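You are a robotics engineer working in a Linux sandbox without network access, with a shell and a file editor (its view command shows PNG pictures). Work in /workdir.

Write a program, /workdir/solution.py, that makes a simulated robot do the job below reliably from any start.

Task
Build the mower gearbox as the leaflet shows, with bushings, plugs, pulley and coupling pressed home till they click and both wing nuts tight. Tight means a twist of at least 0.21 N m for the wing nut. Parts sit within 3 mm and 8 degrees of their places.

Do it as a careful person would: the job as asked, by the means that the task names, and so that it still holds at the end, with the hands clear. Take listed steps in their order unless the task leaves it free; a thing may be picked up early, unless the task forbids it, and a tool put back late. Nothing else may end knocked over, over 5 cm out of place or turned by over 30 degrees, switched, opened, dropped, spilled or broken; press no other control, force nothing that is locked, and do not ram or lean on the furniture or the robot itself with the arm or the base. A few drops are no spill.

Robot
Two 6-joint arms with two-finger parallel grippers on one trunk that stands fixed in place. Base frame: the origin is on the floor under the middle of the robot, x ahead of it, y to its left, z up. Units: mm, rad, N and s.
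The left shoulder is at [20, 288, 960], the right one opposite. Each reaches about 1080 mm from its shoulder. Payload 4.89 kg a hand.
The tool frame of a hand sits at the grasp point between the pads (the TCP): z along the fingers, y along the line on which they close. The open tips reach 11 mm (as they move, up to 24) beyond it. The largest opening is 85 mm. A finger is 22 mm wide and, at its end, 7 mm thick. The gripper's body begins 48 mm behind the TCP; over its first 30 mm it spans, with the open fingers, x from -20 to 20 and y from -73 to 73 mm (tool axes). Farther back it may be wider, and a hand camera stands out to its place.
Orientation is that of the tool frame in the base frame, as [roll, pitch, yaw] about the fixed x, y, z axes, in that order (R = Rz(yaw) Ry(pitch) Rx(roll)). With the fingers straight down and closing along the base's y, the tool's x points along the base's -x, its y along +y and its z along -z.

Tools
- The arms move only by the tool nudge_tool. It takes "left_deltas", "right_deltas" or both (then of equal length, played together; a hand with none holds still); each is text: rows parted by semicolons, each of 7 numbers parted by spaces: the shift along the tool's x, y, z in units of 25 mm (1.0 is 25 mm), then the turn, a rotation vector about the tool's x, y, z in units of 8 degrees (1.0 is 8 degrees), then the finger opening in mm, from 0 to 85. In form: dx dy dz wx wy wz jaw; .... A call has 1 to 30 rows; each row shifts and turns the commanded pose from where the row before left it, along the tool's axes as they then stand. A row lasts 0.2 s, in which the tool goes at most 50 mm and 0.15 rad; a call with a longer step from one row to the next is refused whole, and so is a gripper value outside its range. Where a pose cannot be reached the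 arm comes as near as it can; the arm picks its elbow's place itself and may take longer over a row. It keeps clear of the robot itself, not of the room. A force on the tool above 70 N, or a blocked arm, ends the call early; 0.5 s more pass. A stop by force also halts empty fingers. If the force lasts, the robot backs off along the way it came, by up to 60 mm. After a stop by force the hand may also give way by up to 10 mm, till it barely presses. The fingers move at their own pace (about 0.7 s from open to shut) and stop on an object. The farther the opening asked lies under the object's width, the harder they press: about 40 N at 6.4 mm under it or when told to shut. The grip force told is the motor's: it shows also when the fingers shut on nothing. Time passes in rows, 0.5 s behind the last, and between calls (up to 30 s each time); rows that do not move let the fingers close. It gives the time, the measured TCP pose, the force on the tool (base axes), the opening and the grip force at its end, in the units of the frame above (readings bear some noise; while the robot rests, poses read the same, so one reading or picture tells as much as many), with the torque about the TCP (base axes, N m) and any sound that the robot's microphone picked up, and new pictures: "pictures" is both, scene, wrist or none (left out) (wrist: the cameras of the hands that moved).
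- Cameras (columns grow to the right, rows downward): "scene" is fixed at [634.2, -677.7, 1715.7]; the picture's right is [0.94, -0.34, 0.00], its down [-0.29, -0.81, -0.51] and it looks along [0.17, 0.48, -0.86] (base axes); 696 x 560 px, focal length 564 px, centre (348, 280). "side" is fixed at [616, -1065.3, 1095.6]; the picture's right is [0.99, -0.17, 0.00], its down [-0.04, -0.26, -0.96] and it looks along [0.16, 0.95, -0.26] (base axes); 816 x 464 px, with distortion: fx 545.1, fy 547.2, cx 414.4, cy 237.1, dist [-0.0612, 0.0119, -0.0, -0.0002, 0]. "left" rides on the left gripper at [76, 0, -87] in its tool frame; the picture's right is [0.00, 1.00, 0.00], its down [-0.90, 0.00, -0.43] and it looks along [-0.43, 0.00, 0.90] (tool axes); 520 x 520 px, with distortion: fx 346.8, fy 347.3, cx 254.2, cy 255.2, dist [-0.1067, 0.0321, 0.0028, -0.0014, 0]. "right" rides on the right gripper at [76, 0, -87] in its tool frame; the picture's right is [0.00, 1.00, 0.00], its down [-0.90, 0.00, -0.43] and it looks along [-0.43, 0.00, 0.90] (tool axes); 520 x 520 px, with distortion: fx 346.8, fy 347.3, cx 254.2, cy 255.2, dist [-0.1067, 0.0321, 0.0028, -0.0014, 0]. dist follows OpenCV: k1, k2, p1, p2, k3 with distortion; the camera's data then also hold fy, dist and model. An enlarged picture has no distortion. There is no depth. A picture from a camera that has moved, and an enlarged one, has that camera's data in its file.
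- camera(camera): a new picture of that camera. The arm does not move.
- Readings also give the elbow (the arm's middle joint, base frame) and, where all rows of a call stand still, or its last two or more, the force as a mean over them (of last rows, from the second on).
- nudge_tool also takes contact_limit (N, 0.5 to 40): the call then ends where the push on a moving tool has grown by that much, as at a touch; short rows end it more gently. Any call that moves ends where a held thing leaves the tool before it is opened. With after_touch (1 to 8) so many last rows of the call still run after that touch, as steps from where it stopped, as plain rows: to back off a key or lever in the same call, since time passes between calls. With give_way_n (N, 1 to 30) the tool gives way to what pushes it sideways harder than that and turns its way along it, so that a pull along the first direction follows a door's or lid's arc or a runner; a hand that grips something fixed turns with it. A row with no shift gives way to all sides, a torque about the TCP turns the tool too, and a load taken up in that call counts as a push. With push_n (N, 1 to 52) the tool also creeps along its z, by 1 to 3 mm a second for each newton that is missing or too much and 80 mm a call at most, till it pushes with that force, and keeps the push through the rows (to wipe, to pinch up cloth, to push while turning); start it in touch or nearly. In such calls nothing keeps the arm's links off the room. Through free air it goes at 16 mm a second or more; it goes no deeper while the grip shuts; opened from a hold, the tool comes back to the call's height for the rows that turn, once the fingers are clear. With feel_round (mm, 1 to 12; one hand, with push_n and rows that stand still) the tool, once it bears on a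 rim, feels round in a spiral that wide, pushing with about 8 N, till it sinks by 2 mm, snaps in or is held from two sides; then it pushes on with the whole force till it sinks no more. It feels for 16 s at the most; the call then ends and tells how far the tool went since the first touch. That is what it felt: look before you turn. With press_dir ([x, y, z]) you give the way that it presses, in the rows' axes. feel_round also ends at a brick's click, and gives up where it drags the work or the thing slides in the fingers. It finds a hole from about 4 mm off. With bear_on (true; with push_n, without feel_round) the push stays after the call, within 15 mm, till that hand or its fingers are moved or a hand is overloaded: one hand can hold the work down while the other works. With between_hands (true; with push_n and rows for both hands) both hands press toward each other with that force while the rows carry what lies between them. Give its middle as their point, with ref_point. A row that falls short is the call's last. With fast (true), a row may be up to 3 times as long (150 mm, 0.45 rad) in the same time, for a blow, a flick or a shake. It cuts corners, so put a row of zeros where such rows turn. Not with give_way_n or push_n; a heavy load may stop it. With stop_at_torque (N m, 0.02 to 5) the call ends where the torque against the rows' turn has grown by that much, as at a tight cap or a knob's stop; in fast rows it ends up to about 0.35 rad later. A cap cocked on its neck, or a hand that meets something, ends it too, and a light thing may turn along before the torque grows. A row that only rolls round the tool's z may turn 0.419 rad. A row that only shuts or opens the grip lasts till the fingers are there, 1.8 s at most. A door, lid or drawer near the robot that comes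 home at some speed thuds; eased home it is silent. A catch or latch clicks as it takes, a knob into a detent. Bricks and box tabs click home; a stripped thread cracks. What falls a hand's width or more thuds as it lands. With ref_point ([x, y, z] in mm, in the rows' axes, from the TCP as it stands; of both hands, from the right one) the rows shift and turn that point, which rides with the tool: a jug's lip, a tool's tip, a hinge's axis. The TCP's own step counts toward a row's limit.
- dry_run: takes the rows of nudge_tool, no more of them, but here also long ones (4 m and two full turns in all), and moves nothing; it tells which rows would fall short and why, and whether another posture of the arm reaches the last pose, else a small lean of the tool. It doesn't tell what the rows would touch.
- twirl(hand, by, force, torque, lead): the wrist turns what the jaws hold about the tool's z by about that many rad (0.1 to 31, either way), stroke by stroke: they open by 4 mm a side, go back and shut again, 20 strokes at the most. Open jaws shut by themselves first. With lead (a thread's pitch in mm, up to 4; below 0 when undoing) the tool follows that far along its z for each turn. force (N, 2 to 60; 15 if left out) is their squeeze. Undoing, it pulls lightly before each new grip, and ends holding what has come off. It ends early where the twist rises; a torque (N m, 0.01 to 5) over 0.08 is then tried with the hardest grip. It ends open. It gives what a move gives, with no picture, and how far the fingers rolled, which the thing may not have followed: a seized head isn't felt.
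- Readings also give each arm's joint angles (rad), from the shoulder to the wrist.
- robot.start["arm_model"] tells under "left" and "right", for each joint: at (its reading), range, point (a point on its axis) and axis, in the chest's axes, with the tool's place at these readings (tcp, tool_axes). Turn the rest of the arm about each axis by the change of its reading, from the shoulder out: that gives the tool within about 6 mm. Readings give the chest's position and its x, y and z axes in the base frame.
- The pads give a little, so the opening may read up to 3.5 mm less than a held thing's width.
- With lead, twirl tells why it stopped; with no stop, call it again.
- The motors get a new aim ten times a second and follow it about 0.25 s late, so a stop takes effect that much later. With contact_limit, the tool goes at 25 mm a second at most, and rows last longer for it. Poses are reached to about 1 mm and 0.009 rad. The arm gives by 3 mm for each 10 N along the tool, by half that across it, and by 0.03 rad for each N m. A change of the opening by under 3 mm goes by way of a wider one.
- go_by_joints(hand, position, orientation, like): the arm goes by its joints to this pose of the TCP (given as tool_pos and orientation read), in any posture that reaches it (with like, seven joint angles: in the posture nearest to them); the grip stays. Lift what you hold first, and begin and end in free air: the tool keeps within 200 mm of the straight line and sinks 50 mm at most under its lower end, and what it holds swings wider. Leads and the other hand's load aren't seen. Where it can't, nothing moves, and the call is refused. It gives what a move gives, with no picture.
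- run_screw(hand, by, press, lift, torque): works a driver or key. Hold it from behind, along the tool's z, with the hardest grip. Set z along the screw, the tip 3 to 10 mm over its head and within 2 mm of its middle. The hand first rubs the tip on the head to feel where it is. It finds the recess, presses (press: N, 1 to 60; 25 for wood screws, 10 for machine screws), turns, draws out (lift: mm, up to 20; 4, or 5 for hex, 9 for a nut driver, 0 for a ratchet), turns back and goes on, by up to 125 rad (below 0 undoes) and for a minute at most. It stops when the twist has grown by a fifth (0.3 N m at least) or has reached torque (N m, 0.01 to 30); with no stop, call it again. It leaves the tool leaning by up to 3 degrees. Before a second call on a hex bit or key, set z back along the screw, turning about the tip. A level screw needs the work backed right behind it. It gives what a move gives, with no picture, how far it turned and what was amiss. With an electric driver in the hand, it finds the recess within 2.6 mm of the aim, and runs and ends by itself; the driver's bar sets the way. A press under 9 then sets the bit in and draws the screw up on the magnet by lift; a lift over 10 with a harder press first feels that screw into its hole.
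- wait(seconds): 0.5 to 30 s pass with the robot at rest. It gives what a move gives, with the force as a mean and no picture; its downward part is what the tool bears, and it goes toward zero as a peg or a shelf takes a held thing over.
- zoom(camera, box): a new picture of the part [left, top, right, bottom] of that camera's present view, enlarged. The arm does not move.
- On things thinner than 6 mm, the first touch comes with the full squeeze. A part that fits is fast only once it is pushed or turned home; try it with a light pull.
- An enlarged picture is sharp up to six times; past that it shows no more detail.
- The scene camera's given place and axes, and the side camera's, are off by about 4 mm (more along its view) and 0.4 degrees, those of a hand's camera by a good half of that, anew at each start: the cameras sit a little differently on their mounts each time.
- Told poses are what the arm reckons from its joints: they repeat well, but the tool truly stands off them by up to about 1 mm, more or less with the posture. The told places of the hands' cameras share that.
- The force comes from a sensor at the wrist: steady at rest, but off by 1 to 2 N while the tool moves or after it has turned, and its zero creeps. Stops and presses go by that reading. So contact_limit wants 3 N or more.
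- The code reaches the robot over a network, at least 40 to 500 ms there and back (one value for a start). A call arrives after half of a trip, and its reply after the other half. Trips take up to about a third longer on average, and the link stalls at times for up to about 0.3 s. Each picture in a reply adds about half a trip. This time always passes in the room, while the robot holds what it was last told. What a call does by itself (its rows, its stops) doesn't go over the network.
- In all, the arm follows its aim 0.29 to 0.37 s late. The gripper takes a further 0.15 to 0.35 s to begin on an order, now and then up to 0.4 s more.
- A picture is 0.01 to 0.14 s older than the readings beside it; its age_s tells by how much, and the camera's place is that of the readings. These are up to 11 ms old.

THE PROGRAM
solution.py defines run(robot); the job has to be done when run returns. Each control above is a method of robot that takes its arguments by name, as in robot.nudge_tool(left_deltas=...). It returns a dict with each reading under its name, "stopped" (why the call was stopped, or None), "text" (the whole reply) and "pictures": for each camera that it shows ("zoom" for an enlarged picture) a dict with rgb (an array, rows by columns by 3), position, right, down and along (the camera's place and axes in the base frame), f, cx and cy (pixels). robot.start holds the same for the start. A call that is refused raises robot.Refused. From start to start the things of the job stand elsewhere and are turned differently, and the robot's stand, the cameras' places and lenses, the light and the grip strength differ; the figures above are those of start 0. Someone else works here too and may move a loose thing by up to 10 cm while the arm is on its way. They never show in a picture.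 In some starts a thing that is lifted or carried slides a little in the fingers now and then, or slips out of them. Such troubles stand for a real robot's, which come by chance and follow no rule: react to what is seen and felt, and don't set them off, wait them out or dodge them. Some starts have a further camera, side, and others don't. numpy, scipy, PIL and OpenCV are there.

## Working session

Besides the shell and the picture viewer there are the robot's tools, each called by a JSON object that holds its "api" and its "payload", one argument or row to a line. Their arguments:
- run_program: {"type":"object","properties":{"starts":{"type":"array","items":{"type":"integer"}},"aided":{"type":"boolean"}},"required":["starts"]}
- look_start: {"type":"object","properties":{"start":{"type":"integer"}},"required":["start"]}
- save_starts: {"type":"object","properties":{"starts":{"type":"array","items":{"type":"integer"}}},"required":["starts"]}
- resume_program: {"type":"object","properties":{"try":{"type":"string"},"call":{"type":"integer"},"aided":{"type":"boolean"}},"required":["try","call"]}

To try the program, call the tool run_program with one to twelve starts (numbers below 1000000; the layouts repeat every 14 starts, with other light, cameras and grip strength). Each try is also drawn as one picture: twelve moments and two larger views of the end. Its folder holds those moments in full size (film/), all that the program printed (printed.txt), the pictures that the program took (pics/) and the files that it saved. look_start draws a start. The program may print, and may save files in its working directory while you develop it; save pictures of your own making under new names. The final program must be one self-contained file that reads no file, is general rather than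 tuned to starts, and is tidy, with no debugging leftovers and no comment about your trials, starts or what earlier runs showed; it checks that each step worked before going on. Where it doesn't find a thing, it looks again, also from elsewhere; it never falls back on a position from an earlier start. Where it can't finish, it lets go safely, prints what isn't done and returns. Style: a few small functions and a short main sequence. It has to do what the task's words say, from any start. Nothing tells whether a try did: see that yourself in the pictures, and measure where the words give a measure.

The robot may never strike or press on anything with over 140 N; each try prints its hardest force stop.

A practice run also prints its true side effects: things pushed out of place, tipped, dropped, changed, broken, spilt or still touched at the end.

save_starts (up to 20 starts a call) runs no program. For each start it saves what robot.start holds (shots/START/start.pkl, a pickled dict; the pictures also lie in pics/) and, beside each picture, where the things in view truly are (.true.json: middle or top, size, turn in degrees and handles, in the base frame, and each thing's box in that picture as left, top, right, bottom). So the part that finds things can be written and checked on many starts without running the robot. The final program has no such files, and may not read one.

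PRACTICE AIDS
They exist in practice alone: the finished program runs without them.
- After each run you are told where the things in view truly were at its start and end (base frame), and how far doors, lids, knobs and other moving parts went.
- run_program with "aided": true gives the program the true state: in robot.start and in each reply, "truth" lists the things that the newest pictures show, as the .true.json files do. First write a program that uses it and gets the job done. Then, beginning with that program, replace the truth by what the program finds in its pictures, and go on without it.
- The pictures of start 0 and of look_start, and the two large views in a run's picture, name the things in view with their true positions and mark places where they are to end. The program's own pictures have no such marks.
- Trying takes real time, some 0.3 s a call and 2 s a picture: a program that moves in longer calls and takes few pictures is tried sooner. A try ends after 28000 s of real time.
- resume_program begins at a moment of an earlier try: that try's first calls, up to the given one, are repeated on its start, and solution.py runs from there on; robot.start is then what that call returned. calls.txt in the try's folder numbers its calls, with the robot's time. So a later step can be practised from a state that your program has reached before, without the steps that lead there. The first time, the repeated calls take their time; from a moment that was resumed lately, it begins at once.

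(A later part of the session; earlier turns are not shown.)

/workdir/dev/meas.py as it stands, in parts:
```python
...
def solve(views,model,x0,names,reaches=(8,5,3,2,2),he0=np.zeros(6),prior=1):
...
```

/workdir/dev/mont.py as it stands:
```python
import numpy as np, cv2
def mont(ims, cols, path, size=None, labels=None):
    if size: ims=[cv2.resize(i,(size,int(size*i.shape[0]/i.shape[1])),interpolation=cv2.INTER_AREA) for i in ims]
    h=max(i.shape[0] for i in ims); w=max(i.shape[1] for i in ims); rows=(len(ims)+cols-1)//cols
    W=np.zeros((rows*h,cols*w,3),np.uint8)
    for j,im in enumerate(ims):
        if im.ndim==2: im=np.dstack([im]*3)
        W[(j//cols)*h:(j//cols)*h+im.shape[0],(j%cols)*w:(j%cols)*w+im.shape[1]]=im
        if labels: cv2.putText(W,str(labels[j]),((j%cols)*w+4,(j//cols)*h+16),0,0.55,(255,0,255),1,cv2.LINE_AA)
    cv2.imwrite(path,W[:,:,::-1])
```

View /workdir/pics/m.png

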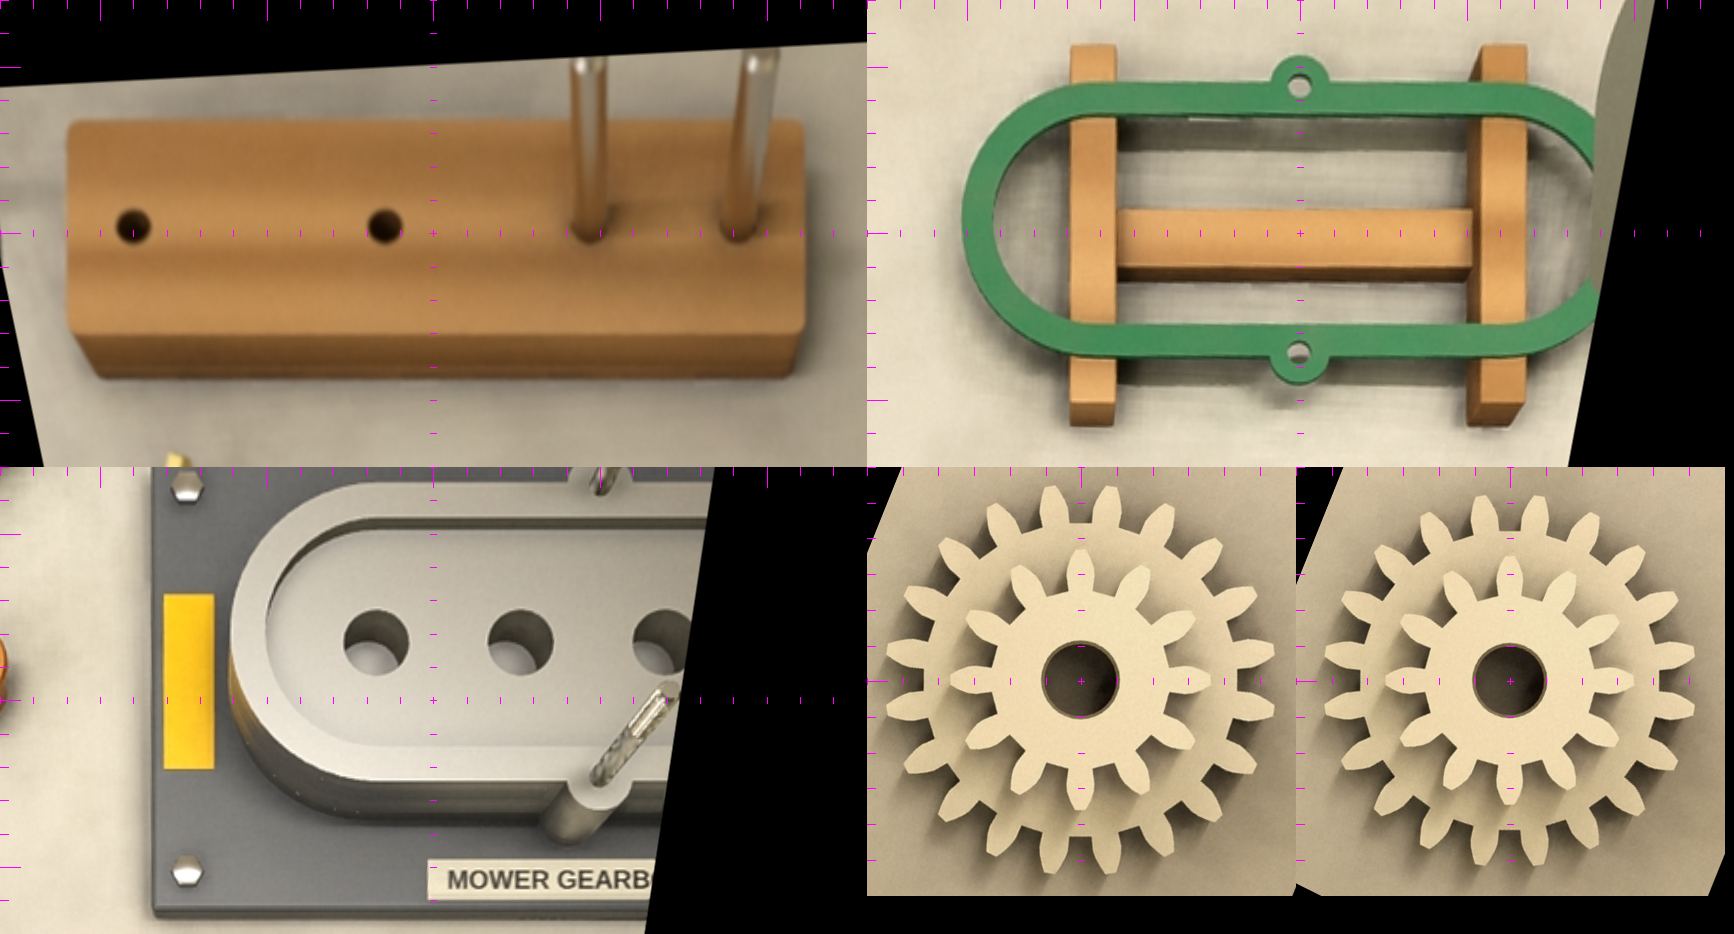

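```bash
cd /workdir/dev/src; cat > 00_head.py <<'E'
"""Builds the mower gearbox as its leaflet shows.

Every thing on the bench has a solid model. The hand cameras find and measure the things by
matching the models' edges and colours. A planner picks a grip that reaches both the part and
its seat; parts that lie too far off or have toppled are set down nearer, or upright, first.
Lengths are in mm, angles in degrees, and poses are 4 x 4 matrices in the base frame.
"""
import itertools
from collections import namedtuple

import cv2
import numpy as np
from numpy.linalg import inv, norm
from scipy.spatial.transform import Rotation

cv2.setNumThreads(1)

TABLE = 740.0
UP = np.array([0.0, 0.0, 1.0])


class Trouble(Exception):
    """A step cannot be finished."""


# ---------------------------------------------------------------- poses

def shift(x=0.0, y=0.0, z=0.0):
    pose = np.eye(4)
    pose[:3, 3] = x, y, z
    return pose


def turn(x=0.0, y=0.0, z=0.0):
    """The pose turned by this rotation vector."""
    pose = np.eye(4)
    pose[:3, :3] = cv2.Rodrigues(np.radians([x, y, z]))[0]
    return pose


def turn_between(a, b):
    """The rotation vector that takes pose a's axes to pose b's."""
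    return Rotation.from_matrix(b[:3, :3] @ a[:3, :3].T).as_rotvec(degrees=True)


def nudged(pose, move=(0, 0, 0), spin=(0, 0, 0)):
    """The pose moved, and turned about its own origin, along the base's axes."""
    return shift(*(pose[:3, 3] + move)) @ turn(*spin) @ shift(*-pose[:3, 3]) @ pose


def carried(pose, points):
    return points @ pose[:3, :3].T + pose[:3, 3]


def heading(vector):
    return np.degrees(np.arctan2(vector[1], vector[0]))


def tilt(pose):
    return np.degrees(np.arccos(np.clip(pose[2, 2], -1, 1)))


def wrapped(angle, period=360.0):
    return (angle + period / 2) % period - period / 2


def unit(vectors):
    return vectors / np.maximum(norm(vectors, axis=-1, keepdims=True), 1e-9)

E
cat > 10_shapes.py <<'E'

# ---------------------------------------------------------------- shapes

def ring(radius, stretch=0.0):
    """A circle, or two half circles whose middles lie at +-stretch along x."""
    a = np.radians(np.arange(3.75, 360, 7.5))
    return np.c_[radius * np.cos(a) + stretch * np.sign(np.cos(a)), radius * np.sin(a)]


def box(x, y):
    return np.array([[x, y], [-x, y], [-x, -y], [x, -y]], float)


def cog(teeth, flank, phase=0.0):
    """A wheel with a tooth at the phase; the flank lists (radius, half width) from the root out."""
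    tooth = [(r, -w, 0) for r, w in flank] + [(r, w, 0) for r, w in flank[::-1]]
    return np.vstack([carried(turn(z=phase + 360 * k / teeth), np.array(tooth, float))[:, :2]
                      for k in range(teeth)])


def along(outline, spacing):
    """Evenly spaced points on a closed outline, and its direction at each."""
    closed = np.vstack([outline, outline[:1]])
    sides = np.diff(closed, axis=0)
    run = np.r_[0, np.cumsum(norm(sides, axis=1))]
    count = max(16, int(run[-1] / spacing))
    at = (np.arange(count) + 0.37) * run[-1] / count
    side = np.searchsorted(run, at) - 1
    return closed[side] + unit(sides)[side] * (at - run[side])[:, None], unit(sides)[side]


class Solid:
    """A prism or frustum over a star-shaped outline; without paint it is a cavity."""

    def __init__(self, paint, outline, low, high, taper=1.0, at=np.eye(4)):
        self.paint, self.outline, self.low, self.high = paint, outline, low, high
        self.taper, self.at, self.back = taper, at, inv(at)
        rim = along(outline, np.abs(outline).max() / 200)[0]
        self.radii = np.interp(np.linspace(-np.pi, np.pi, 1441), np.arctan2(rim[:, 1], rim[:, 0]),
                               norm(rim, axis=1), period=2 * np.pi)
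        self.extent = self.radii.max() * max(taper, 1) + 0.2

    def level(self, flat, z):
        """Points of the outline's plane as they lie at height z."""
        return carried(self.at, np.c_[flat * self.scale(z), np.full(len(flat), z)])

    def scale(self, z):
        return 1 + (self.taper - 1) * (z - self.low) / (self.high - self.low)

    def holds(self, points):
        """The indices of the points that lie inside."""
        z = points @ self.back[2, :3] + self.back[2, 3]
        near = np.flatnonzero((z > self.low) & (z <= self.high))
        x, y, z = carried(self.back, points[near]).T
        r = np.hypot(x, y)
        keep = r < self.extent
        rim = self.radii[((np.arctan2(y[keep], x[keep]) + np.pi) * (720 / np.pi) + 0.5).astype(int)]
        return near[keep][r[keep] < rim * self.scale(z[keep]) + (-0.06 if self.paint else 0.06)]


def lathe(paint, *profile, at=np.eye(4)):
    """The solids of a turned piece with this rising profile of (radius, height)."""
    return [Solid(paint, ring(r0), z0, z1, r1 / r0, at)
            for (r0, z0), (r1, z1) in zip(profile, profile[1:]) if z1 > z0]


class Shape:
    """Solids laid together in order, with points on their edges and their skin."""

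    def __init__(self, solids, spacing, symmetry=0):
        self.solids, self.spacing, self.symmetry = solids, spacing, symmetry
        self.edges, self.tangents = self.find_edges()
        self.skin, self.paints = self.find_skin()
        self.hull = np.vstack([self.edges, self.skin])
        self.height = self.hull[:, 2].max()
        self.radius = norm(self.hull[:, :2], axis=1).max()

    def filled(self, points):
        flat = points.reshape(-1, 3)
        inside = np.zeros(len(flat), bool)
        for solid in self.solids:
            inside[solid.holds(flat)] = solid.paint is not None
        return inside.reshape(points.shape[:-1])

    def creased(self, points, tangents):
        """Which points lie on an edge of the whole shape, not buried and not on a flat."""
        across = unit(np.cross(tangents, [0.267, 0.535, 0.802]))
        a = np.radians(np.arange(0, 360, 15))[:, None, None]
        count = self.filled(points + 0.45 * (np.cos(a) * across + np.sin(a) * np.cross(tangents, across))).sum(0)
        return (count > 1) & (count < 23) & (np.abs(count - 11.5) > 1.5)

    def find_edges(self):
        points, tangents = [], []
        for solid in self.solids:
            flat, way = along(solid.outline, self.spacing)
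            for z in (solid.low, solid.high):
                points.append(solid.level(flat, z))
                tangents.append(way @ solid.at[:3, :2].T)
        points, tangents = np.vstack(points), np.vstack(tangents)
        once = np.unique(np.round(points, 2), axis=0, return_index=True)[1]
        once.sort()
        keep = once[self.creased(points[once], tangents[once])]
        return points[keep], tangents[keep]

    def find_skin(self):
        points, paints = [], []
        step = 2 * self.spacing
        for solid in (s for s in self.solids if s.paint):
            rings = max(1, int(solid.radii.min() / step))
            found = [solid.level(along(solid.outline * (k + 0.6) / rings, step)[0], z)
                     for k in range(rings) for z in (solid.low, solid.high)]
            rings = max(1, int((solid.high - solid.low) / step))
            found += [solid.level(along(solid.outline, step)[0], solid.low + (solid.high - solid.low) * (k + 0.5) / rings)
                      for k in range(rings)]
            points += found
            paints += [solid.paint] * sum(map(len, found))
        points = np.vstack(points)
        count = self.filled(points + 0.3 * np.vstack([np.eye(3), -np.eye(3)])[:, None]).sum(0)
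        keep = (count > 0) & (count < 6)
        return points[keep], np.array(paints)[keep]

    def contours(self, eye):
        """Points and directions of the lines where the sides turn away from the eye."""
        points, tangents = [np.zeros((0, 3))], [np.zeros((0, 3))]
        for solid in self.solids:
            count = int((solid.high - solid.low) / self.spacing)
            if count and solid.paint:
                low, high = solid.level(solid.outline, solid.low), solid.level(solid.outline, solid.high)
                facing = (np.cross(np.roll(low, -1, 0) - low, high - low) * (eye - low)).sum(1) > 0
                turns = facing != np.roll(facing, 1)
                for part in (np.arange(count) + 0.5) / count:
                    points.append((low + part * (high - low))[turns])
                    tangents.append(unit(high - low)[turns])
        return np.vstack(points), np.vstack(tangents)

    def hides(self, points, eye):
        """Which points the shape covers as seen from the eye."""
        steps = 0.5 + np.cumsum(np.minimum(0.3 * 1.15 ** np.arange(70), 2.5))
        steps = steps[steps < np.hypot(self.radius, self.height) * 1.3]
        return self.filled(points + steps[:, None, None] * unit(eye - points)).any(0)


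PITCH, STUD = 40.5, 40.2
SMALL_FLANK = ((11.9, 1.5), (14.0, 1.7), (15.8, 1.35), (17.4, 0.65))
BIG_FLANK = ((21.9, 1.6), (24.0, 1.75), (25.8, 1.35), (27.3, 0.75))
WING = np.array([(6.5, 2), (14, 7.5), (16, 14), (13, 19), (8.5, 18), (5.5, 9.5)]) - (10.5, 11)
HOLES = [shift(PITCH * (k - 1.5)) for k in range(4)]
STUDS = [shift(0, STUD * side) for side in (-1, 1)]
RACK_HOLES = [shift(x) for x in (-91, -15.5, 46, 90)]


def rod(length):
    return lathe("steel", (3.5, 0), (5, 1.5), (5, length - 1.5), (3.5, length))


def bore(radius, low, high, at=np.eye(4)):
    return [Solid(None, ring(radius), low, high, at=at)]


def at_each(places, make):
    return [solid for place in places for solid in make(place)]


def make_shapes():
    small, big, long = cog(12, SMALL_FLANK), cog(20, BIG_FLANK, 9), 1.5 * PITCH
    corners = [shift(x, y) for x, y in box(115, 58)]
    return {
        "bushing": Shape(lathe("copper", (8.2, 0), (9, 0.8), (9, 18), (12, 18), (12, 19.7), (11.2, 20.5))
                         + lathe(None, (5.2, -1), (5.2, 19.3), (6.4, 20.5)), 1.2),
        "plug": Shape(lathe("red", (5.4, 0), (5.4, 6), (8, 6), (8, 13.1), (6.5, 14.6)), 1.0),
        "spacer": Shape(lathe("blue", (9, 0), (9, 10.8)) + bore(5.3, -1, 12), 1.0),
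        "pulley": Shape(lathe("black", (25, 0), (25, 2.5), (17, 7), (17, 11), (25, 15.5), (25, 18),
                              (11, 18), (11, 25.5), (9.5, 27)) + bore(5.1, -1, 20), 2.0),
        "coupling": Shape(lathe("yellow", (13, 0), (13, 22)) + bore(5.1, -1, 20)
                          + [Solid("yellow", cog(6, ((6.4, 3.2), (9.0, 1.5), (10.0, 0.5))), 22, 31)], 1.3, 60),
        "nut": Shape(lathe("brass", (7, 0), (7, 9)) + bore(3.3, -1, 10)
                     + [Solid("brass", WING, -2.2, 2.2, at=turn(z=z) @ shift(10.5, 0, 11) @ turn(x=90))
                        for z in (0, 180)], 1.0, 180),
        "pin": Shape(rod(66), 1.5),
        "gear": Shape([Solid("cream", big, 0, 10), Solid("cream", small, 10, 21)] + bore(5.3, -1, 22), 1.7, 90),
        "pinion": Shape(rod(83) + [Solid("grey", small, 19, 29)], 1.7, 30),
        "output": Shape(rod(83) + lathe("steel", (9, 18), (9, 40)) + [Solid("black", big, 40, 51.5)], 1.7, 18),
        "gasket": Shape([Solid("green", ring(41.2, long), 0, 1.5), Solid(None, ring(31.5, long), -1, 2)]
                        + at_each(STUDS, lambda at: lathe("green", (9, 0), (9, 1.5), at=at) + bore(3.5, -1, 2, at)),
                        2.5, 180),
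        "cover": Shape([Solid("grey", ring(41.2, long), 0, 3), Solid("grey", ring(35.1, long), 3, 34),
                        Solid("grey", ring(11, PITCH / 2), 34, 48)]
                       + at_each(STUDS, lambda at: lathe("grey", (9, 0), (9, 34), at=at) + bore(3.3, -1, 35, at))
                       + at_each(HOLES, lambda at: bore(5.4, -1, 49, at)), 3.0, 180),
        "base": Shape([Solid("slate", box(125, 68), 0, 8), Solid("grey", ring(41.2, long), 8, 40.4),
                       Solid(None, ring(31.5, long), 34.4, 41), Solid("yellow", box(7.5, 26), 8, 8.4, at=shift(-114))]
                      + at_each(STUDS, lambda at: lathe("grey", (9, 8), (9, 40.4), (3, 40.4), (3, 91.5), at=at))
                      + at_each(HOLES, lambda at: bore(9.1, 16.5, 35, at))
                      + at_each(corners, lambda at: lathe("steel", (5, 8), (5, 11), at=at)), 3.0, 360),
        "rack": Shape([Solid("wood", box(110.5, 32), 0, 18)]
                      + at_each(RACK_HOLES, lambda at: bore(5.3, 6, 19, at)), 3.0, 360),
        "stand": Shape([Solid("wood", box(55, 8.5), 0, 10)]
                       + [Solid("wood", box(7, 53.5), 0, 14, at=shift(x)) for x in (-61.5, 61.5)], 3.0, 180),
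    }


SHAPES = make_shapes()


class Thing:
    """Something on the bench: its kind, its pose and how well it matched the picture."""

    def __init__(self, kind, pose, score=1.0):
        self.kind, self.pose, self.score = kind, pose, score
        self.shape = SHAPES[kind]

    @property
    def middle(self):
        return carried(self.pose, UP * self.shape.height / 2)

    def hides(self, points, eye):
        back = inv(self.pose)
        return self.shape.hides(carried(back, points), carried(back, eye))

E
cat > 20_vision.py <<'E'

# ---------------------------------------------------------------- pictures

class View:
    """A pinhole picture with its camera's pose, its edges and its colours."""

    def __init__(self, picture, pose, white=None):
        self.rgb, self.pose, self.eye, self.f = picture["rgb"], pose, pose[:3, 3], picture["f"]
        lens = np.array([[self.f, 0, picture["cx"]], [0, self.f, picture["cy"]], [0, 0, 1]])
        self.matrix = lens @ inv(pose)[:3]
        self.soft = cv2.GaussianBlur(np.sqrt(self.rgb.astype(np.float32) / 255), (0, 0), 0.8)
        self.free = np.zeros(self.rgb.shape[:2], np.float32)
        self.free[3:-3, 3:-3] = 1
        self.white = self.table_colour() if white is None else white
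        self.maps = {}

    def table_colour(self):
        pixels = self.rgb[::4, ::4].reshape(-1, 3).astype(np.float32)
        light = pixels.min(1)
        return np.median(pixels[light >= np.percentile(light, 50)], axis=0)

    def project(self, points):
        seen = points @ self.matrix[:, :3].T + self.matrix[:, 3]
        return seen[..., :2] / np.maximum(seen[..., 2:], 1.0)

    def grain(self, point):
        """The mm that a pixel spans at this point."""
        return (point - self.eye) @ self.pose[:3, 2] / self.f

    def normals(self, points, tangents):
        way = unit(self.project(points + 0.05 * tangents) - self.project(points))
        return np.c_[way[:, 1], -way[:, 0]]

    def blot(self, points):
        """Marks the picture as of no use where these points' hull shows."""
        cv2.fillConvexPoly(self.free, cv2.convexHull(np.clip(self.project(points), -9e3, 9e3).astype(np.int32)), 0)

    def read(self, image, pixels):
        pixels = np.asarray(pixels, np.float32)
        flat = pixels.reshape(len(pixels), -1, 2)
        return cv2.remap(image, flat, None, cv2.INTER_LINEAR).reshape(pixels.shape[:-1] + image.shape[2:])

    def edge_map(self, blur):
        """The edges' directions as doubled angles, so that clutter and flats both average to nothing."""
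        if blur not in self.maps:
            soft = cv2.GaussianBlur(self.soft, (0, 0), blur / 2)
            gx, gy = cv2.Sobel(soft, -1, 1, 0, scale=0.125), cv2.Sobel(soft, -1, 0, 1, scale=0.125)
            xx, xy, yy = (cv2.GaussianBlur((a * b).sum(2), (0, 0), blur / 2) for a, b in ((gx, gx), (gx, gy), (gy, gy)))
            total = xx + yy
            total = 0.75 * total + 0.25 * cv2.dilate(total, np.ones((2 * blur + 3,) * 2)) + (FAINT / np.sqrt(blur)) ** 2
            self.maps[blur] = np.dstack([xx - yy, 2 * xy]) * (self.free / total)[..., None]
        return self.maps[blur]

    def paint_map(self, paint):
        """From 0 to 1, how much each pixel looks like this paint."""
        if "hsv" not in self.maps:
            self.maps["hsv"] = cv2.cvtColor(self.soft ** 2 * np.float32(255 / self.white), cv2.COLOR_RGB2HSV)
        if paint not in self.maps:
            hue, strength, light = cv2.split(self.maps["hsv"])
            hues, strengths, lights = PAINTS[paint]
            match = np.interp(strength, strengths, (0, 1, 1, 0)) * np.interp(light, lights, (0, 1, 1, 0))
            if hues:
                match *= np.interp((hue - hues[0]) % 360 + hues[0], hues, (0, 1, 1, 0))
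            self.maps[paint] = match.astype(np.float32) * self.free
        return self.maps[paint]

    def outline(self, thing, others=()):
        """The points and directions of the thing's edges that face the camera."""
        shape, eye = thing.shape, carried(inv(thing.pose), self.eye)
        points, tangents = (np.vstack(pair) for pair in zip((shape.edges, shape.tangents), shape.contours(eye)))
        keep = norm(np.cross(tangents, unit(eye - points)), axis=1) > 0.3
        points, tangents = points[keep], tangents[keep]
        keep = ~shape.hides(points, eye)
        for other in others:
            keep[keep] = ~other.hides(carried(thing.pose, points[keep]), self.eye)
        return points[keep], tangents[keep]

    def patches(self, thing, others=()):
        """A few visible points of the thing's skin, and their paints."""
        some = spread(len(thing.shape.skin), 160)
        points, paints = carried(thing.pose, thing.shape.skin[some]), thing.shape.paints[some]
        keep = np.ones(len(points), bool)
        for other in (thing, *others):
            keep[keep] = ~other.hides(points[keep], self.eye)
        return points[keep], paints[keep]


FAINT = 0.012
ANY = (-1, 0, 9, 10)
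PAINTS = {  # where hue, strength and lightness (against the table) begin, are full, and end
    "red": ((-30, -15, 10, 18), (0.25, 0.5, 9, 10), ANY),
    "copper": ((5, 15, 35, 48), (0.15, 0.4, 9, 10), ANY),
    "wood": ((10, 20, 36, 45), (0.15, 0.3, 9, 10), ANY),
    "brass": ((28, 38, 60, 75), (0.1, 0.3, 9, 10), ANY),
    "yellow": ((30, 40, 58, 70), (0.3, 0.55, 9, 10), ANY),
    "green": ((90, 120, 170, 190), (0.1, 0.3, 9, 10), ANY),
    "blue": ((185, 200, 230, 250), (0.2, 0.45, 9, 10), ANY),
    "black": (None, ANY, (-1, 0, 0.45, 0.7)),
    "slate": (None, (-1, 0, 0.35, 0.5), (-1, 0, 0.65, 0.85)),
    "grey": (None, (-1, 0, 0.2, 0.35), (0.15, 0.3, 9, 10)),
    "steel": (None, (-1, 0, 0.5, 0.8), (0.05, 0.2, 9, 10)),
    "cream": (None, (-1, 0, 0.25, 0.4), (0.25, 0.5, 9, 10)),
}


def spread(count, most):
    """The indices of at most so many out of count, drawn evenly."""
    return np.unique((np.arange(most) * 0.618034 % 1 * count).astype(int)) if count > most else np.arange(count)


def scan(view, thing, reach, step, axes=np.eye(3)[:2], others=()):
    """Scores the thing at a grid of shifts along two axes. Returns the scores and the shifts."""
    counts = np.ceil(np.broadcast_to(reach, 2) / step).astype(int)
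    size = tuple(2 * counts + 1)
    columns = view.matrix[:, :3] @ axes.T * step
    corner = -counts @ axes * step

    def slid(image, point):
        start = view.matrix[:, :3] @ (point + corner) + view.matrix[:, 3]
        return cv2.warpPerspective(image, np.c_[columns, start], size, flags=cv2.WARP_INVERSE_MAP | cv2.INTER_NEAREST)

    points, tangents = view.outline(thing, others)
    some = spread(len(points), 140)
    points = carried(thing.pose, points[some])
    nx, ny = view.normals(points, tangents[some] @ thing.pose[:3, :3].T).T
    edges = view.edge_map(int(np.clip(np.round(0.8 * step / view.grain(thing.middle)), 1, 6)))
    edge, paint, shown = (np.zeros(size[::-1], np.float32) for _ in range(3))
    for point, way in zip(points, np.c_[nx * nx - ny * ny, 2 * nx * ny]):
        edge += cv2.transform(slid(edges, point), way[None])
    for point in points[::8]:
        shown += slid(view.free, point) / len(points[::8])
    patches, paints = view.patches(thing, others)
    for k in spread(len(patches), 30):
        paint += slid(view.paint_map(paints[k]), patches[k]) / min(len(patches), 30)
    shown = np.maximum(shown, 0.7)
    score = edge / max(len(points), 1) / shown * (0.35 + 0.65 * np.minimum(paint / shown / 0.8, 1))
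    rows, cols = np.indices(score.shape)
    return score, np.dstack([cols, rows]) @ axes * step + corner


def peaks(score, apart, least):
    """The grid places of the score's local maxima, best first."""
    tops = np.argwhere((score >= cv2.dilate(score, np.ones((2 * apart + 1,) * 2))) & (score > least))
    return sorted(map(tuple, tops), key=lambda top: -score[top])


def edge_pulls(view, pose, outline, reach):
    """For the outline's points: where they are, how far off (mm) the nearest edge lies in the picture,
    along which way, and how much that edge counts."""
    points = carried(pose, outline[0])
    pixels = view.project(points)
    normals = view.normals(points, outline[1] @ pose[:3, :3].T)
    grain = view.grain(points)
    span = max(reach / np.median(grain), 1.5)
    offsets = np.linspace(-1, 1, 25) * (span + 1)
    line = pixels[:, None] + offsets[:, None] * normals[:, None]
    ways = np.stack([normals, normals[:, ::-1] * (1, -1)])[:, :, None]
    across, beside = (((view.read(view.soft, line + 0.7 * way) - view.read(view.soft, line - 0.7 * way)) ** 2).sum(2)
                      for way in ways)
    slope = np.sqrt(across)
    before, top, after = slope[:, :-2], slope[:, 1:-1], slope[:, 2:]
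    at = offsets[1:-1] + (before - after) / np.minimum(before - 2 * top + after, -1e-9) / 2 * (offsets[1] - offsets[0])
    clear = (np.maximum(across - 2 * beside, 0) / (across + beside + (1.4 * FAINT) ** 2))[:, 1:-1]
    weight = (top >= before) & (top > after) & (view.read(view.free, line)[:, 1:-1] > 0.99)
    weight = weight * clear * np.exp(-2 * np.minimum(np.abs(at) / span, 3) ** 2)
    best = (np.arange(len(points)), (weight * top ** 0.3).argmax(1))
    pull = normals @ view.matrix[:2, :3] - (normals * pixels).sum(1)[:, None] * view.matrix[2, :3]
    return points, np.where(weight[best] > 0, at[best], 0) * grain, pull / view.f, weight[best]


def twist_rows(points, pulls, about):
    """How the pulled distances change with a move (mm) and a spin (degrees) about a point."""
    return np.c_[pulls, np.radians(np.cross(points - about, pulls))]


STANDING = np.diag([5, 5, 0.15, 0.02, 0.02, 10])


def fit(view, thing, slack=STANDING, reach=2.0, others=()):
    """Lays the thing's edges on the picture's. The columns of slack are the moves and spins
    about its middle that it may well be off by. Returns the thing so placed, with its score."""
    outline = view.outline(thing, others)
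    if len(outline[0]) < 12:
        return Thing(thing.kind, thing.pose, 0.0)
    about, pose, amounts = thing.middle, thing.pose, np.zeros(slack.shape[1])
    noise = 0.35 + view.grain(about)
    for span in np.geomspace(reach, min(reach, 0.3 + 1.2 * view.grain(about)), 7):
        points, off, pulls, weight = edge_pulls(view, pose, outline, span)
        rows = twist_rows(points, pulls, about) @ slack
        weighted = rows.T * weight / noise ** 2
        amounts += np.linalg.solve(weighted @ rows + np.eye(len(amounts)), weighted @ off - amounts)
        twist = slack @ amounts
        pose = shift(*(about + twist[:3])) @ turn(*twist[3:]) @ shift(*-about) @ thing.pose
    shown = view.read(view.free, view.project(points)).sum()
    found = Thing(thing.kind, pose)
    patches, paints = view.patches(found, others)
    pixels = view.project(patches)
    paint = sum(view.read(view.paint_map(p), pixels[paints == p]).sum() for p in set(paints))
    paint /= max(view.read(view.free, pixels).sum(), 1) if len(pixels) else 1
    found.edge, found.paint, found.shown = weight.sum() / max(shown, 1), paint, shown / len(points)
    found.score = weight.sum() / max(shown, 0.5 * len(points)) * (0.35 + 0.65 * min(paint / 0.8, 1))
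    return found

E
cd ..; cat > build.sh <<'E'
#!/bin/sh
cd /workdir/dev; cat src/[0-9]*.py > sol.py; python3 -m py_compile sol.py
E
chmod +x build.sh; cat > data.py <<'E'
import pickle,glob,numpy as np,cv2
from sol import *
from mont import mont
np.set_printoptions(precision=2,suppress=True,linewidth=200)
NAMES={'pinion shaft':'pinion','output gear shaft':'output','axle pin':'pin','double gear':'gear','spacer ring':'spacer','fiber gasket':'gasket','gearbox cover':'cover','flanged bushing':'bushing','wing nut':'nut','grease plug':'plug'}
def campose(P):
    T=np.eye(4); T[:3,:3]=np.array([P['right'],P['down'],P['along']]).T; T[:3,3]=P['position']; return T
def load(s):
    D=pickle.load(open(glob.glob(f'/workdir/runs/0[23][90]_start{s}/data.pkl')[0],'rb'))
    for v in D['views']:
        v['P']['rgb']=cv2.imdecode(v['P']['rgb'],1); v['T']=campose(v['P'])
    tr={}
    for v in D['views']:
        for t in v['truth']: tr[(t['name'],*t['centre'])]=t
    D['things']=[truth_thing(t) for t in tr.values() if t['name'] in NAMES]
    return D
def truth_thing(t):
    return Thing(NAMES[t['name']],shift(*t['centre'][:2],t['foot_top_z'][0])@turn(z=t['yaw']))
def draw(view,things,k=1,others=(),col=(255,0,255)):
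    im=cv2.resize(view.rgb,None,fx=k,fy=k,interpolation=cv2.INTER_CUBIC)
    for t in things:
        for u in view.project(carried(t.pose,view.outline(t,others)[0])):
            if abs(u).max()<2000: cv2.circle(im,(int(((u[0]+.5)*k-.5)*8),int(((u[1]+.5)*k-.5)*8)),7,col,-1,cv2.LINE_AA,3)
    return im
def crop(view,thing,size=260,mm=None,others=(),dots=True):
    g=view.grain(thing.middle); mm=mm or 1.15*np.hypot(2*thing.shape.radius,thing.shape.height)
    k=size/(mm/g); c=view.project(thing.middle)
    M=np.array([[-k,0,size/2+k*c[0]],[0,-k,size/2+k*c[1]]])
    im=cv2.warpAffine(view.rgb,M,(size,size),flags=cv2.INTER_CUBIC)
    if dots:
        for u in view.project(carried(thing.pose,view.outline(thing,others)[0])):
            u=M@[*u,1]; cv2.circle(im,(int(u[0]*8),int(u[1]*8)),6,(255,0,255),-1,cv2.LINE_AA,3)
    return im
E
./build.sh; cat > t1.py <<'E'
import time; t=time.time()
from data import *
print('import',time.time()-t,{k:(len(s.edges),len(s.skin)) for k,s in SHAPES.items()})
S=pickle.load(open('../runs/005_start0/survey.pkl','rb'))
W=dict(bush=('bushing',715.1,-61,740,0),plug=('plug',655.1,-66,740,0),spacer=('spacer',638.3,-19,740,0),pulley=('pulley',709,-284,740,0),coupling=('coupling',650,-459,740,0),nut=('nut',693,-370,740,88),gear=('gear',778.1,-400.7,740,22),pin=('pin',914.3,-431,746,0),out=('output',957.1,-370,740,139),pinion=('pinion',964.1,-25,740,-145),mid=('base',829.5,-100.2,740,-90),cover=('cover',714.3,213,740,-154))
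ims=[];lab=[]
for n,(kind,x,y,z,yaw) in W.items():
  for s in ('_top','_obl'):
    P=S[n+s]; v=View(P,campose(P)); th=Thing(kind,shift(x,y,z)@turn(z=yaw))
    t=time.time(); f=fit(v,th); dt=time.time()-t
    print(n+s,f.pose[:3,3]-th.pose[:3,3],'%.2f %.2f %.2f t %.3f'%(f.edge,f.paint,f.shown,dt))
    ims.append(crop(v,f,320)); lab.append(n+s)
mont(ims,6,'../pics/m.png',None,lab)
E
python3 t1.py
```

```text
import 1.1818747520446777 {'bushing': (418, 338), 'plug': (216, 254), 'spacer': (112, 226), 'pulley': (666, 446), 'coupling': (248, 461), 'nut': (233, 341), 'pin': (92, 400), 'gear': (608, 911), 'pinion': (310, 652), 'output': (536, 1225), 'gasket': (428, 465), 'cover': (744, 1185), 'base': (1369, 2298), 'rack': (444, 783), 'stand': (454, 336)}
bush_top [ 0.   -0.56 -0.01] 0.85 0.55 1.00 t 0.058
bush_obl [-0.23 -0.21  0.03] 0.64 0.93 1.00 t 0.055
plug_top [ 0.72 -0.69  0.01] 0.93 1.00 1.00 t 0.038
plug_obl [-0.24 -0.41 -0.01] 0.75 0.95 1.00 t 0.041
spacer_top [ 0.01 -0.73 -0.  ] 0.96 0.95 1.00 t 0.036
spacer_obl [-1.4  -0.59 -0.02] 0.78 0.80 1.00 t 0.041
pulley_top [-0.19 -0.65  0.08] 0.90 1.00 1.00 t 0.039
pulley_obl [-0.93 -0.1  -0.14] 0.78 0.97 1.00 t 0.055
coupling_top [-0.13 -0.14  0.02] 0.79 0.99 1.00 t 0.044
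coupling_obl [-0.78 -0.11 -0.07] 0.63 0.91 1.00 t 0.049
nut_top [-0.15 -0.64  0.  ] 0.71 0.72 1.00 t 0.046
nut_obl [-0.81 -0.38 -0.03] 0.62 0.93 1.00 t 0.050
gear_top [-0.23 -0.09  0.08] 0.68 1.00 1.00 t 0.049
gear_obl [-0.92  0.35 -0.07] 0.67 0.90 1.00 t 0.050
pin_top [ 0.68 -0.79  0.  ] 0.86 0.97 1.00 t 0.031
pin_obl [-0.58  0.02 -0.01] 0.59 0.96 1.00 t 0.033
out_top [ 0.96 -0.2   0.12] 0.57 0.80 1.00 t 0.076
out_obl [ 1.79 -0.21  0.08] 0.50 0.93 1.00 t 0.078
pinion_top [0. 0. 0.] 0.00 0.00 0.00 t 0.072
pinion_obl [ 2.6  -0.32  0.02] 0.56 0.98 1.00 t 0.062
mid_top [ 0.08 -0.46  0.05] 0.83 0.98 0.39 t 0.165
mid_obl [-0.84 -0.28 -0.4 ] 0.56 0.90 0.42 t 0.184
cover_top [0. 0. 0.] 0.00 0.00 0.00 t 0.102
cover_obl [-0.23 -0.39 -0.39] 0.56 0.99 1.00 t 0.096
```

View /workdir/pics/m.png

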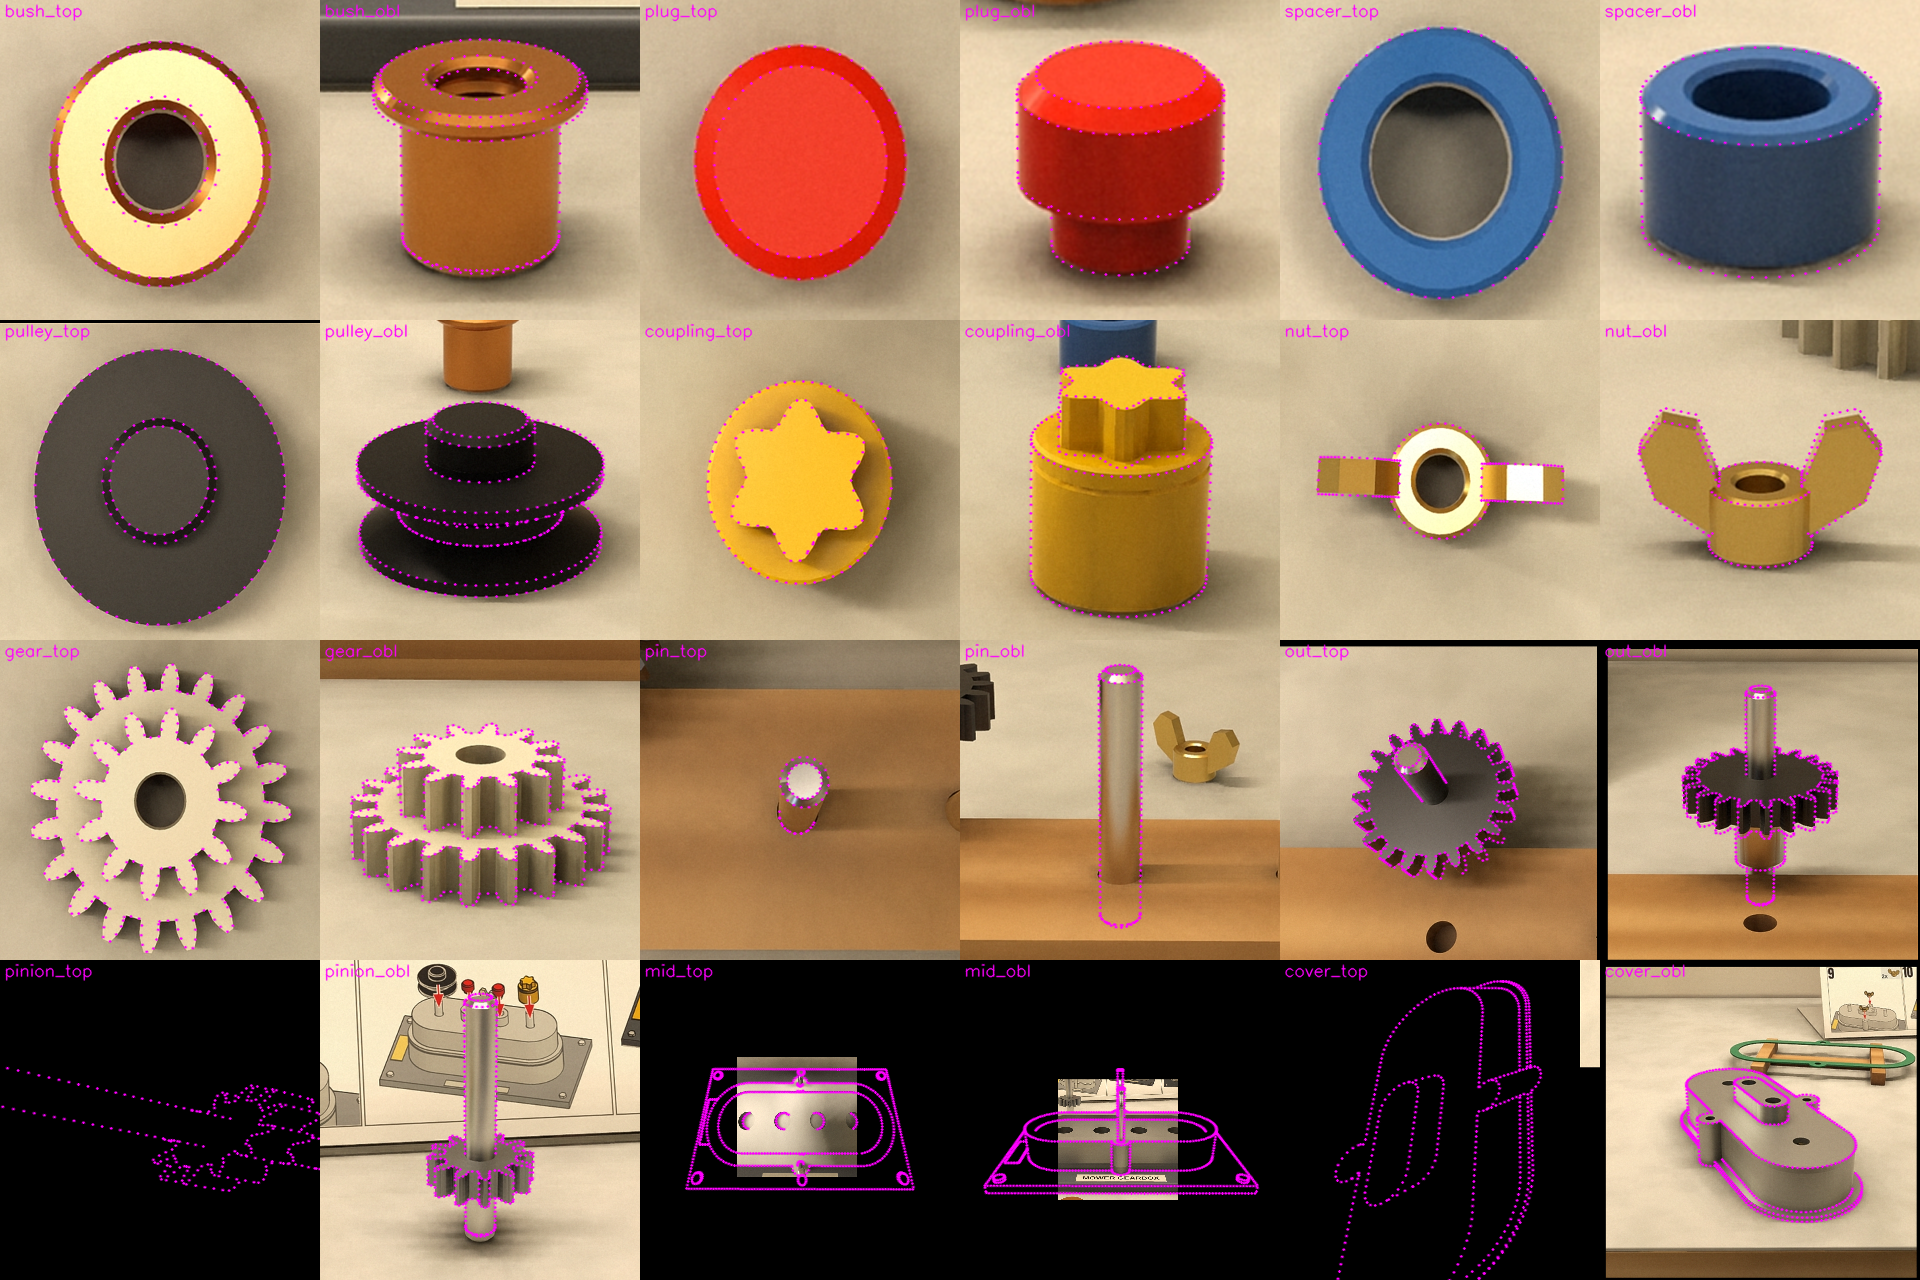

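```bash
cd /workdir/dev; python3 - <<'E'
import re
s=open('src/10_shapes.py').read()
s=s.replace("""        points, tangents = [], []
        for solid in self.solids:
            flat, way = along(solid.outline, self.spacing)
            for z in (solid.low, solid.high):
""","""        points, tangents = [], []
        levels = {z for solid in self.solids for z in (solid.low, solid.high)}
        for solid in self.solids:
            flat, way = along(solid.outline, self.spacing)
            for z in sorted(z for z in levels if solid.low <= z <= solid.high):
""")
s=s.replace("""        once = np.unique(np.round(points, 2), axis=0, return_index=True)[1]
        once.sort()
        keep = once[self.creased(points[once], tangents[once])]
        return points[keep], tangents[keep]""","""        keep = np.flatnonzero(self.creased(points, tangents))
        keep = np.delete(keep, cKDTree(points[keep]).query_pairs(0.5 * self.spacing, output_type="ndarray")[:, 1])
        return points[keep], tangents[keep]""")
s=s.replace("0.5 * self.spacing, output","0.3 * self.spacing, output")
s=s.replace('''lathe("blue", (9, 0), (9, 10.8)) + bore(5.3, -1, 12)''','''lathe("blue", (8.3, 0), (9, 0.7), (9, 10.1), (8.3, 10.8))
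                        + lathe(None, (5.3, -1), (5.3, 10.1), (6, 10.81))''')
s=s.replace("(5.2, 19.3), (6.4, 20.5)","(5.2, 19.5), (6.2, 20.51)")
s=s.replace('Solid("grey", small, 19, 29)','Solid("grey", small, 20.5, 30.5)')
open('src/10_shapes.py','w').write(s)
s=open('src/00_head.py').read()
s=s.replace("from scipy.spatial.transform","from scipy.spatial import cKDTree\nfrom scipy.spatial.transform")
open('src/00_head.py','w').write(s)
s=open('src/20_vision.py').read()
s=s.replace("""    found.edge, found.paint,""","""    rows = twist_rows(points, pulls, found.middle)
    found.firmness = rows.T * weight / noise ** 2 @ rows
    found.edge, found.paint,""")
s+='''
LOOSE = np.diag([5, 5, 5, 0.5, 0.5, 2])


def locate(view, thing, reach, slack=STANDING, others=()):
    """Finds the thing again within so many mm of where it is thought to be."""
    step = max(view.grain(thing.middle), reach / 15, 0.4)
    score, moves = scan(view, thing, reach, step, others=others)
    best = Thing(thing.kind, nudged(thing.pose, moves[np.unravel_index(score.argmax(), score.shape)]))
    return fit(view, best, slack, 1 + step, others)


def adjust_mount(shots, things):
    """From pictures (with their told poses) of things at rest, works out how the camera truly sits.
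    Returns that correction, and the things as they stand in this arm's reckoning."""
    mount, total = np.eye(4), np.zeros(6)
    play = np.diag(np.square([0.2, 0.2, 0.2, 0.1, 0.1, 0.1]))
    prior = np.diag(1 / np.square([2.5, 2.5, 2.5, 0.25, 0.25, 0.25] + [9, 9, 0.6, 0.04, 0.04, 9] * len(things)))
    things, total = list(things), np.zeros(len(prior))
    for reach in (9, 3, 1):
        left, right = prior.copy(), -prior @ total
        for picture, told, k in shots:
            view, thing = View(picture, told @ mount), things[k]
            seen = locate(view, thing, reach, LOOSE)
            if seen.score < 0.25:
                continue
            axes, rows = view.pose[:3, :3], np.zeros((6, len(prior)))
            rows[:3, :3] = rows[3:, 3:6] = -axes
            rows[:3, 3:6] = np.radians(np.cross(thing.middle - view.eye, axes.T)).T
            rows[:, 6 + 6 * k:12 + 6 * k] = np.eye(6)
            weighted = rows.T @ seen.firmness @ inv(np.eye(6) + play @ seen.firmness)
            left += weighted @ rows
            right += weighted @ np.r_[seen.middle - thing.middle, turn_between(thing.pose, seen.pose)]
        change = np.linalg.solve(left, right)
        total += change
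        mount = shift(*total[:3]) @ turn(*total[3:6])
        things = [Thing(t.kind, nudged(t.pose, c[:3], c[3:])) for t, c in zip(things, change[6:].reshape(-1, 6))]
    return mount, things

'''
s=s.replace("    mount, total = np.eye(4), np.zeros(6)\n","    mount = np.eye(4)\n")
open('src/20_vision.py','w').write(s)
E
./build.sh; cat > t2.py <<'E'
from data import *
import time
C=pickle.load(open('../runs/006_start0/cal.pkl','rb'))
print(type(C),len(C)); 
C=C if isinstance(C,list) else list(C.values())
print(C[0].keys())
S=pickle.load(open('../runs/005_start0/survey.pkl','rb'))
for d in C: print(d.get('tag'), d['P']['position'], d['P']['along'], round(d['P']['f']), 'dist' in d['P'])
E
python3 t2.py
```

```text
<class 'list'> 19
dict_keys(['n', 'P', 'p', 'R', 'q'])
None [ 606.6 -218.1  917.3] [ 0.43  0.   -0.9 ] 2088 False
None [ 720.5 -284.7  917.3] [-0.21  0.38 -0.9 ] 2064 False
None [ 758.5 -214.2  917.3] [-0.43 -0.01 -0.9 ] 2066 False
None [ 758.5 -214.   918.3] [-0.43 -0.01 -0.9 ] 2062 False
None [ 758.  -213.   918.3] [-0.43 -0.01 -0.9 ] 2062 False
None [ 719.8 -281.9 1037.7] [-0.21  0.36 -0.91] 2039 False
None [ 685.3 -150.7  968.1] [ 0.42  0.   -0.91] 1848 False
None [ 682.9 -290.8  967.1] [ 0.43  0.   -0.9 ] 1836 False
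None [ 753.5  -60.  1017.1] [ 0.43 -0.   -0.9 ] 539 False
None [ 754.8 -140.8 1017.1] [ 0.43  0.01 -0.9 ] 538 False
None [610.1 -99.9 971.4] [ 0.58 -0.   -0.81] 625 False
None [ 714.7 -338.2  972.3] [ 0.29  0.51 -0.81] 683 False
None [780.5  46.2 985.7] [-0.   -0.44 -0.9 ] 547 False
None [ 704.5  213.4 1034.8] [ 0.43  0.   -0.9 ] 511 False
None [544.6 212.6 965.1] [ 0.65  0.   -0.76] 561 False
None [684.6 424.9 956.2] [ 0.25 -0.67 -0.7 ] 602 False
None [ 845.5  176.7 1033.4] [ 0.44 -0.02 -0.9 ] 601 False
None [718.4 144.2 927.3] [ 0.71  0.   -0.7 ] 569 False
None [826.4 389.8 943.8] [ 0.22 -0.61 -0.76] 675 False
```

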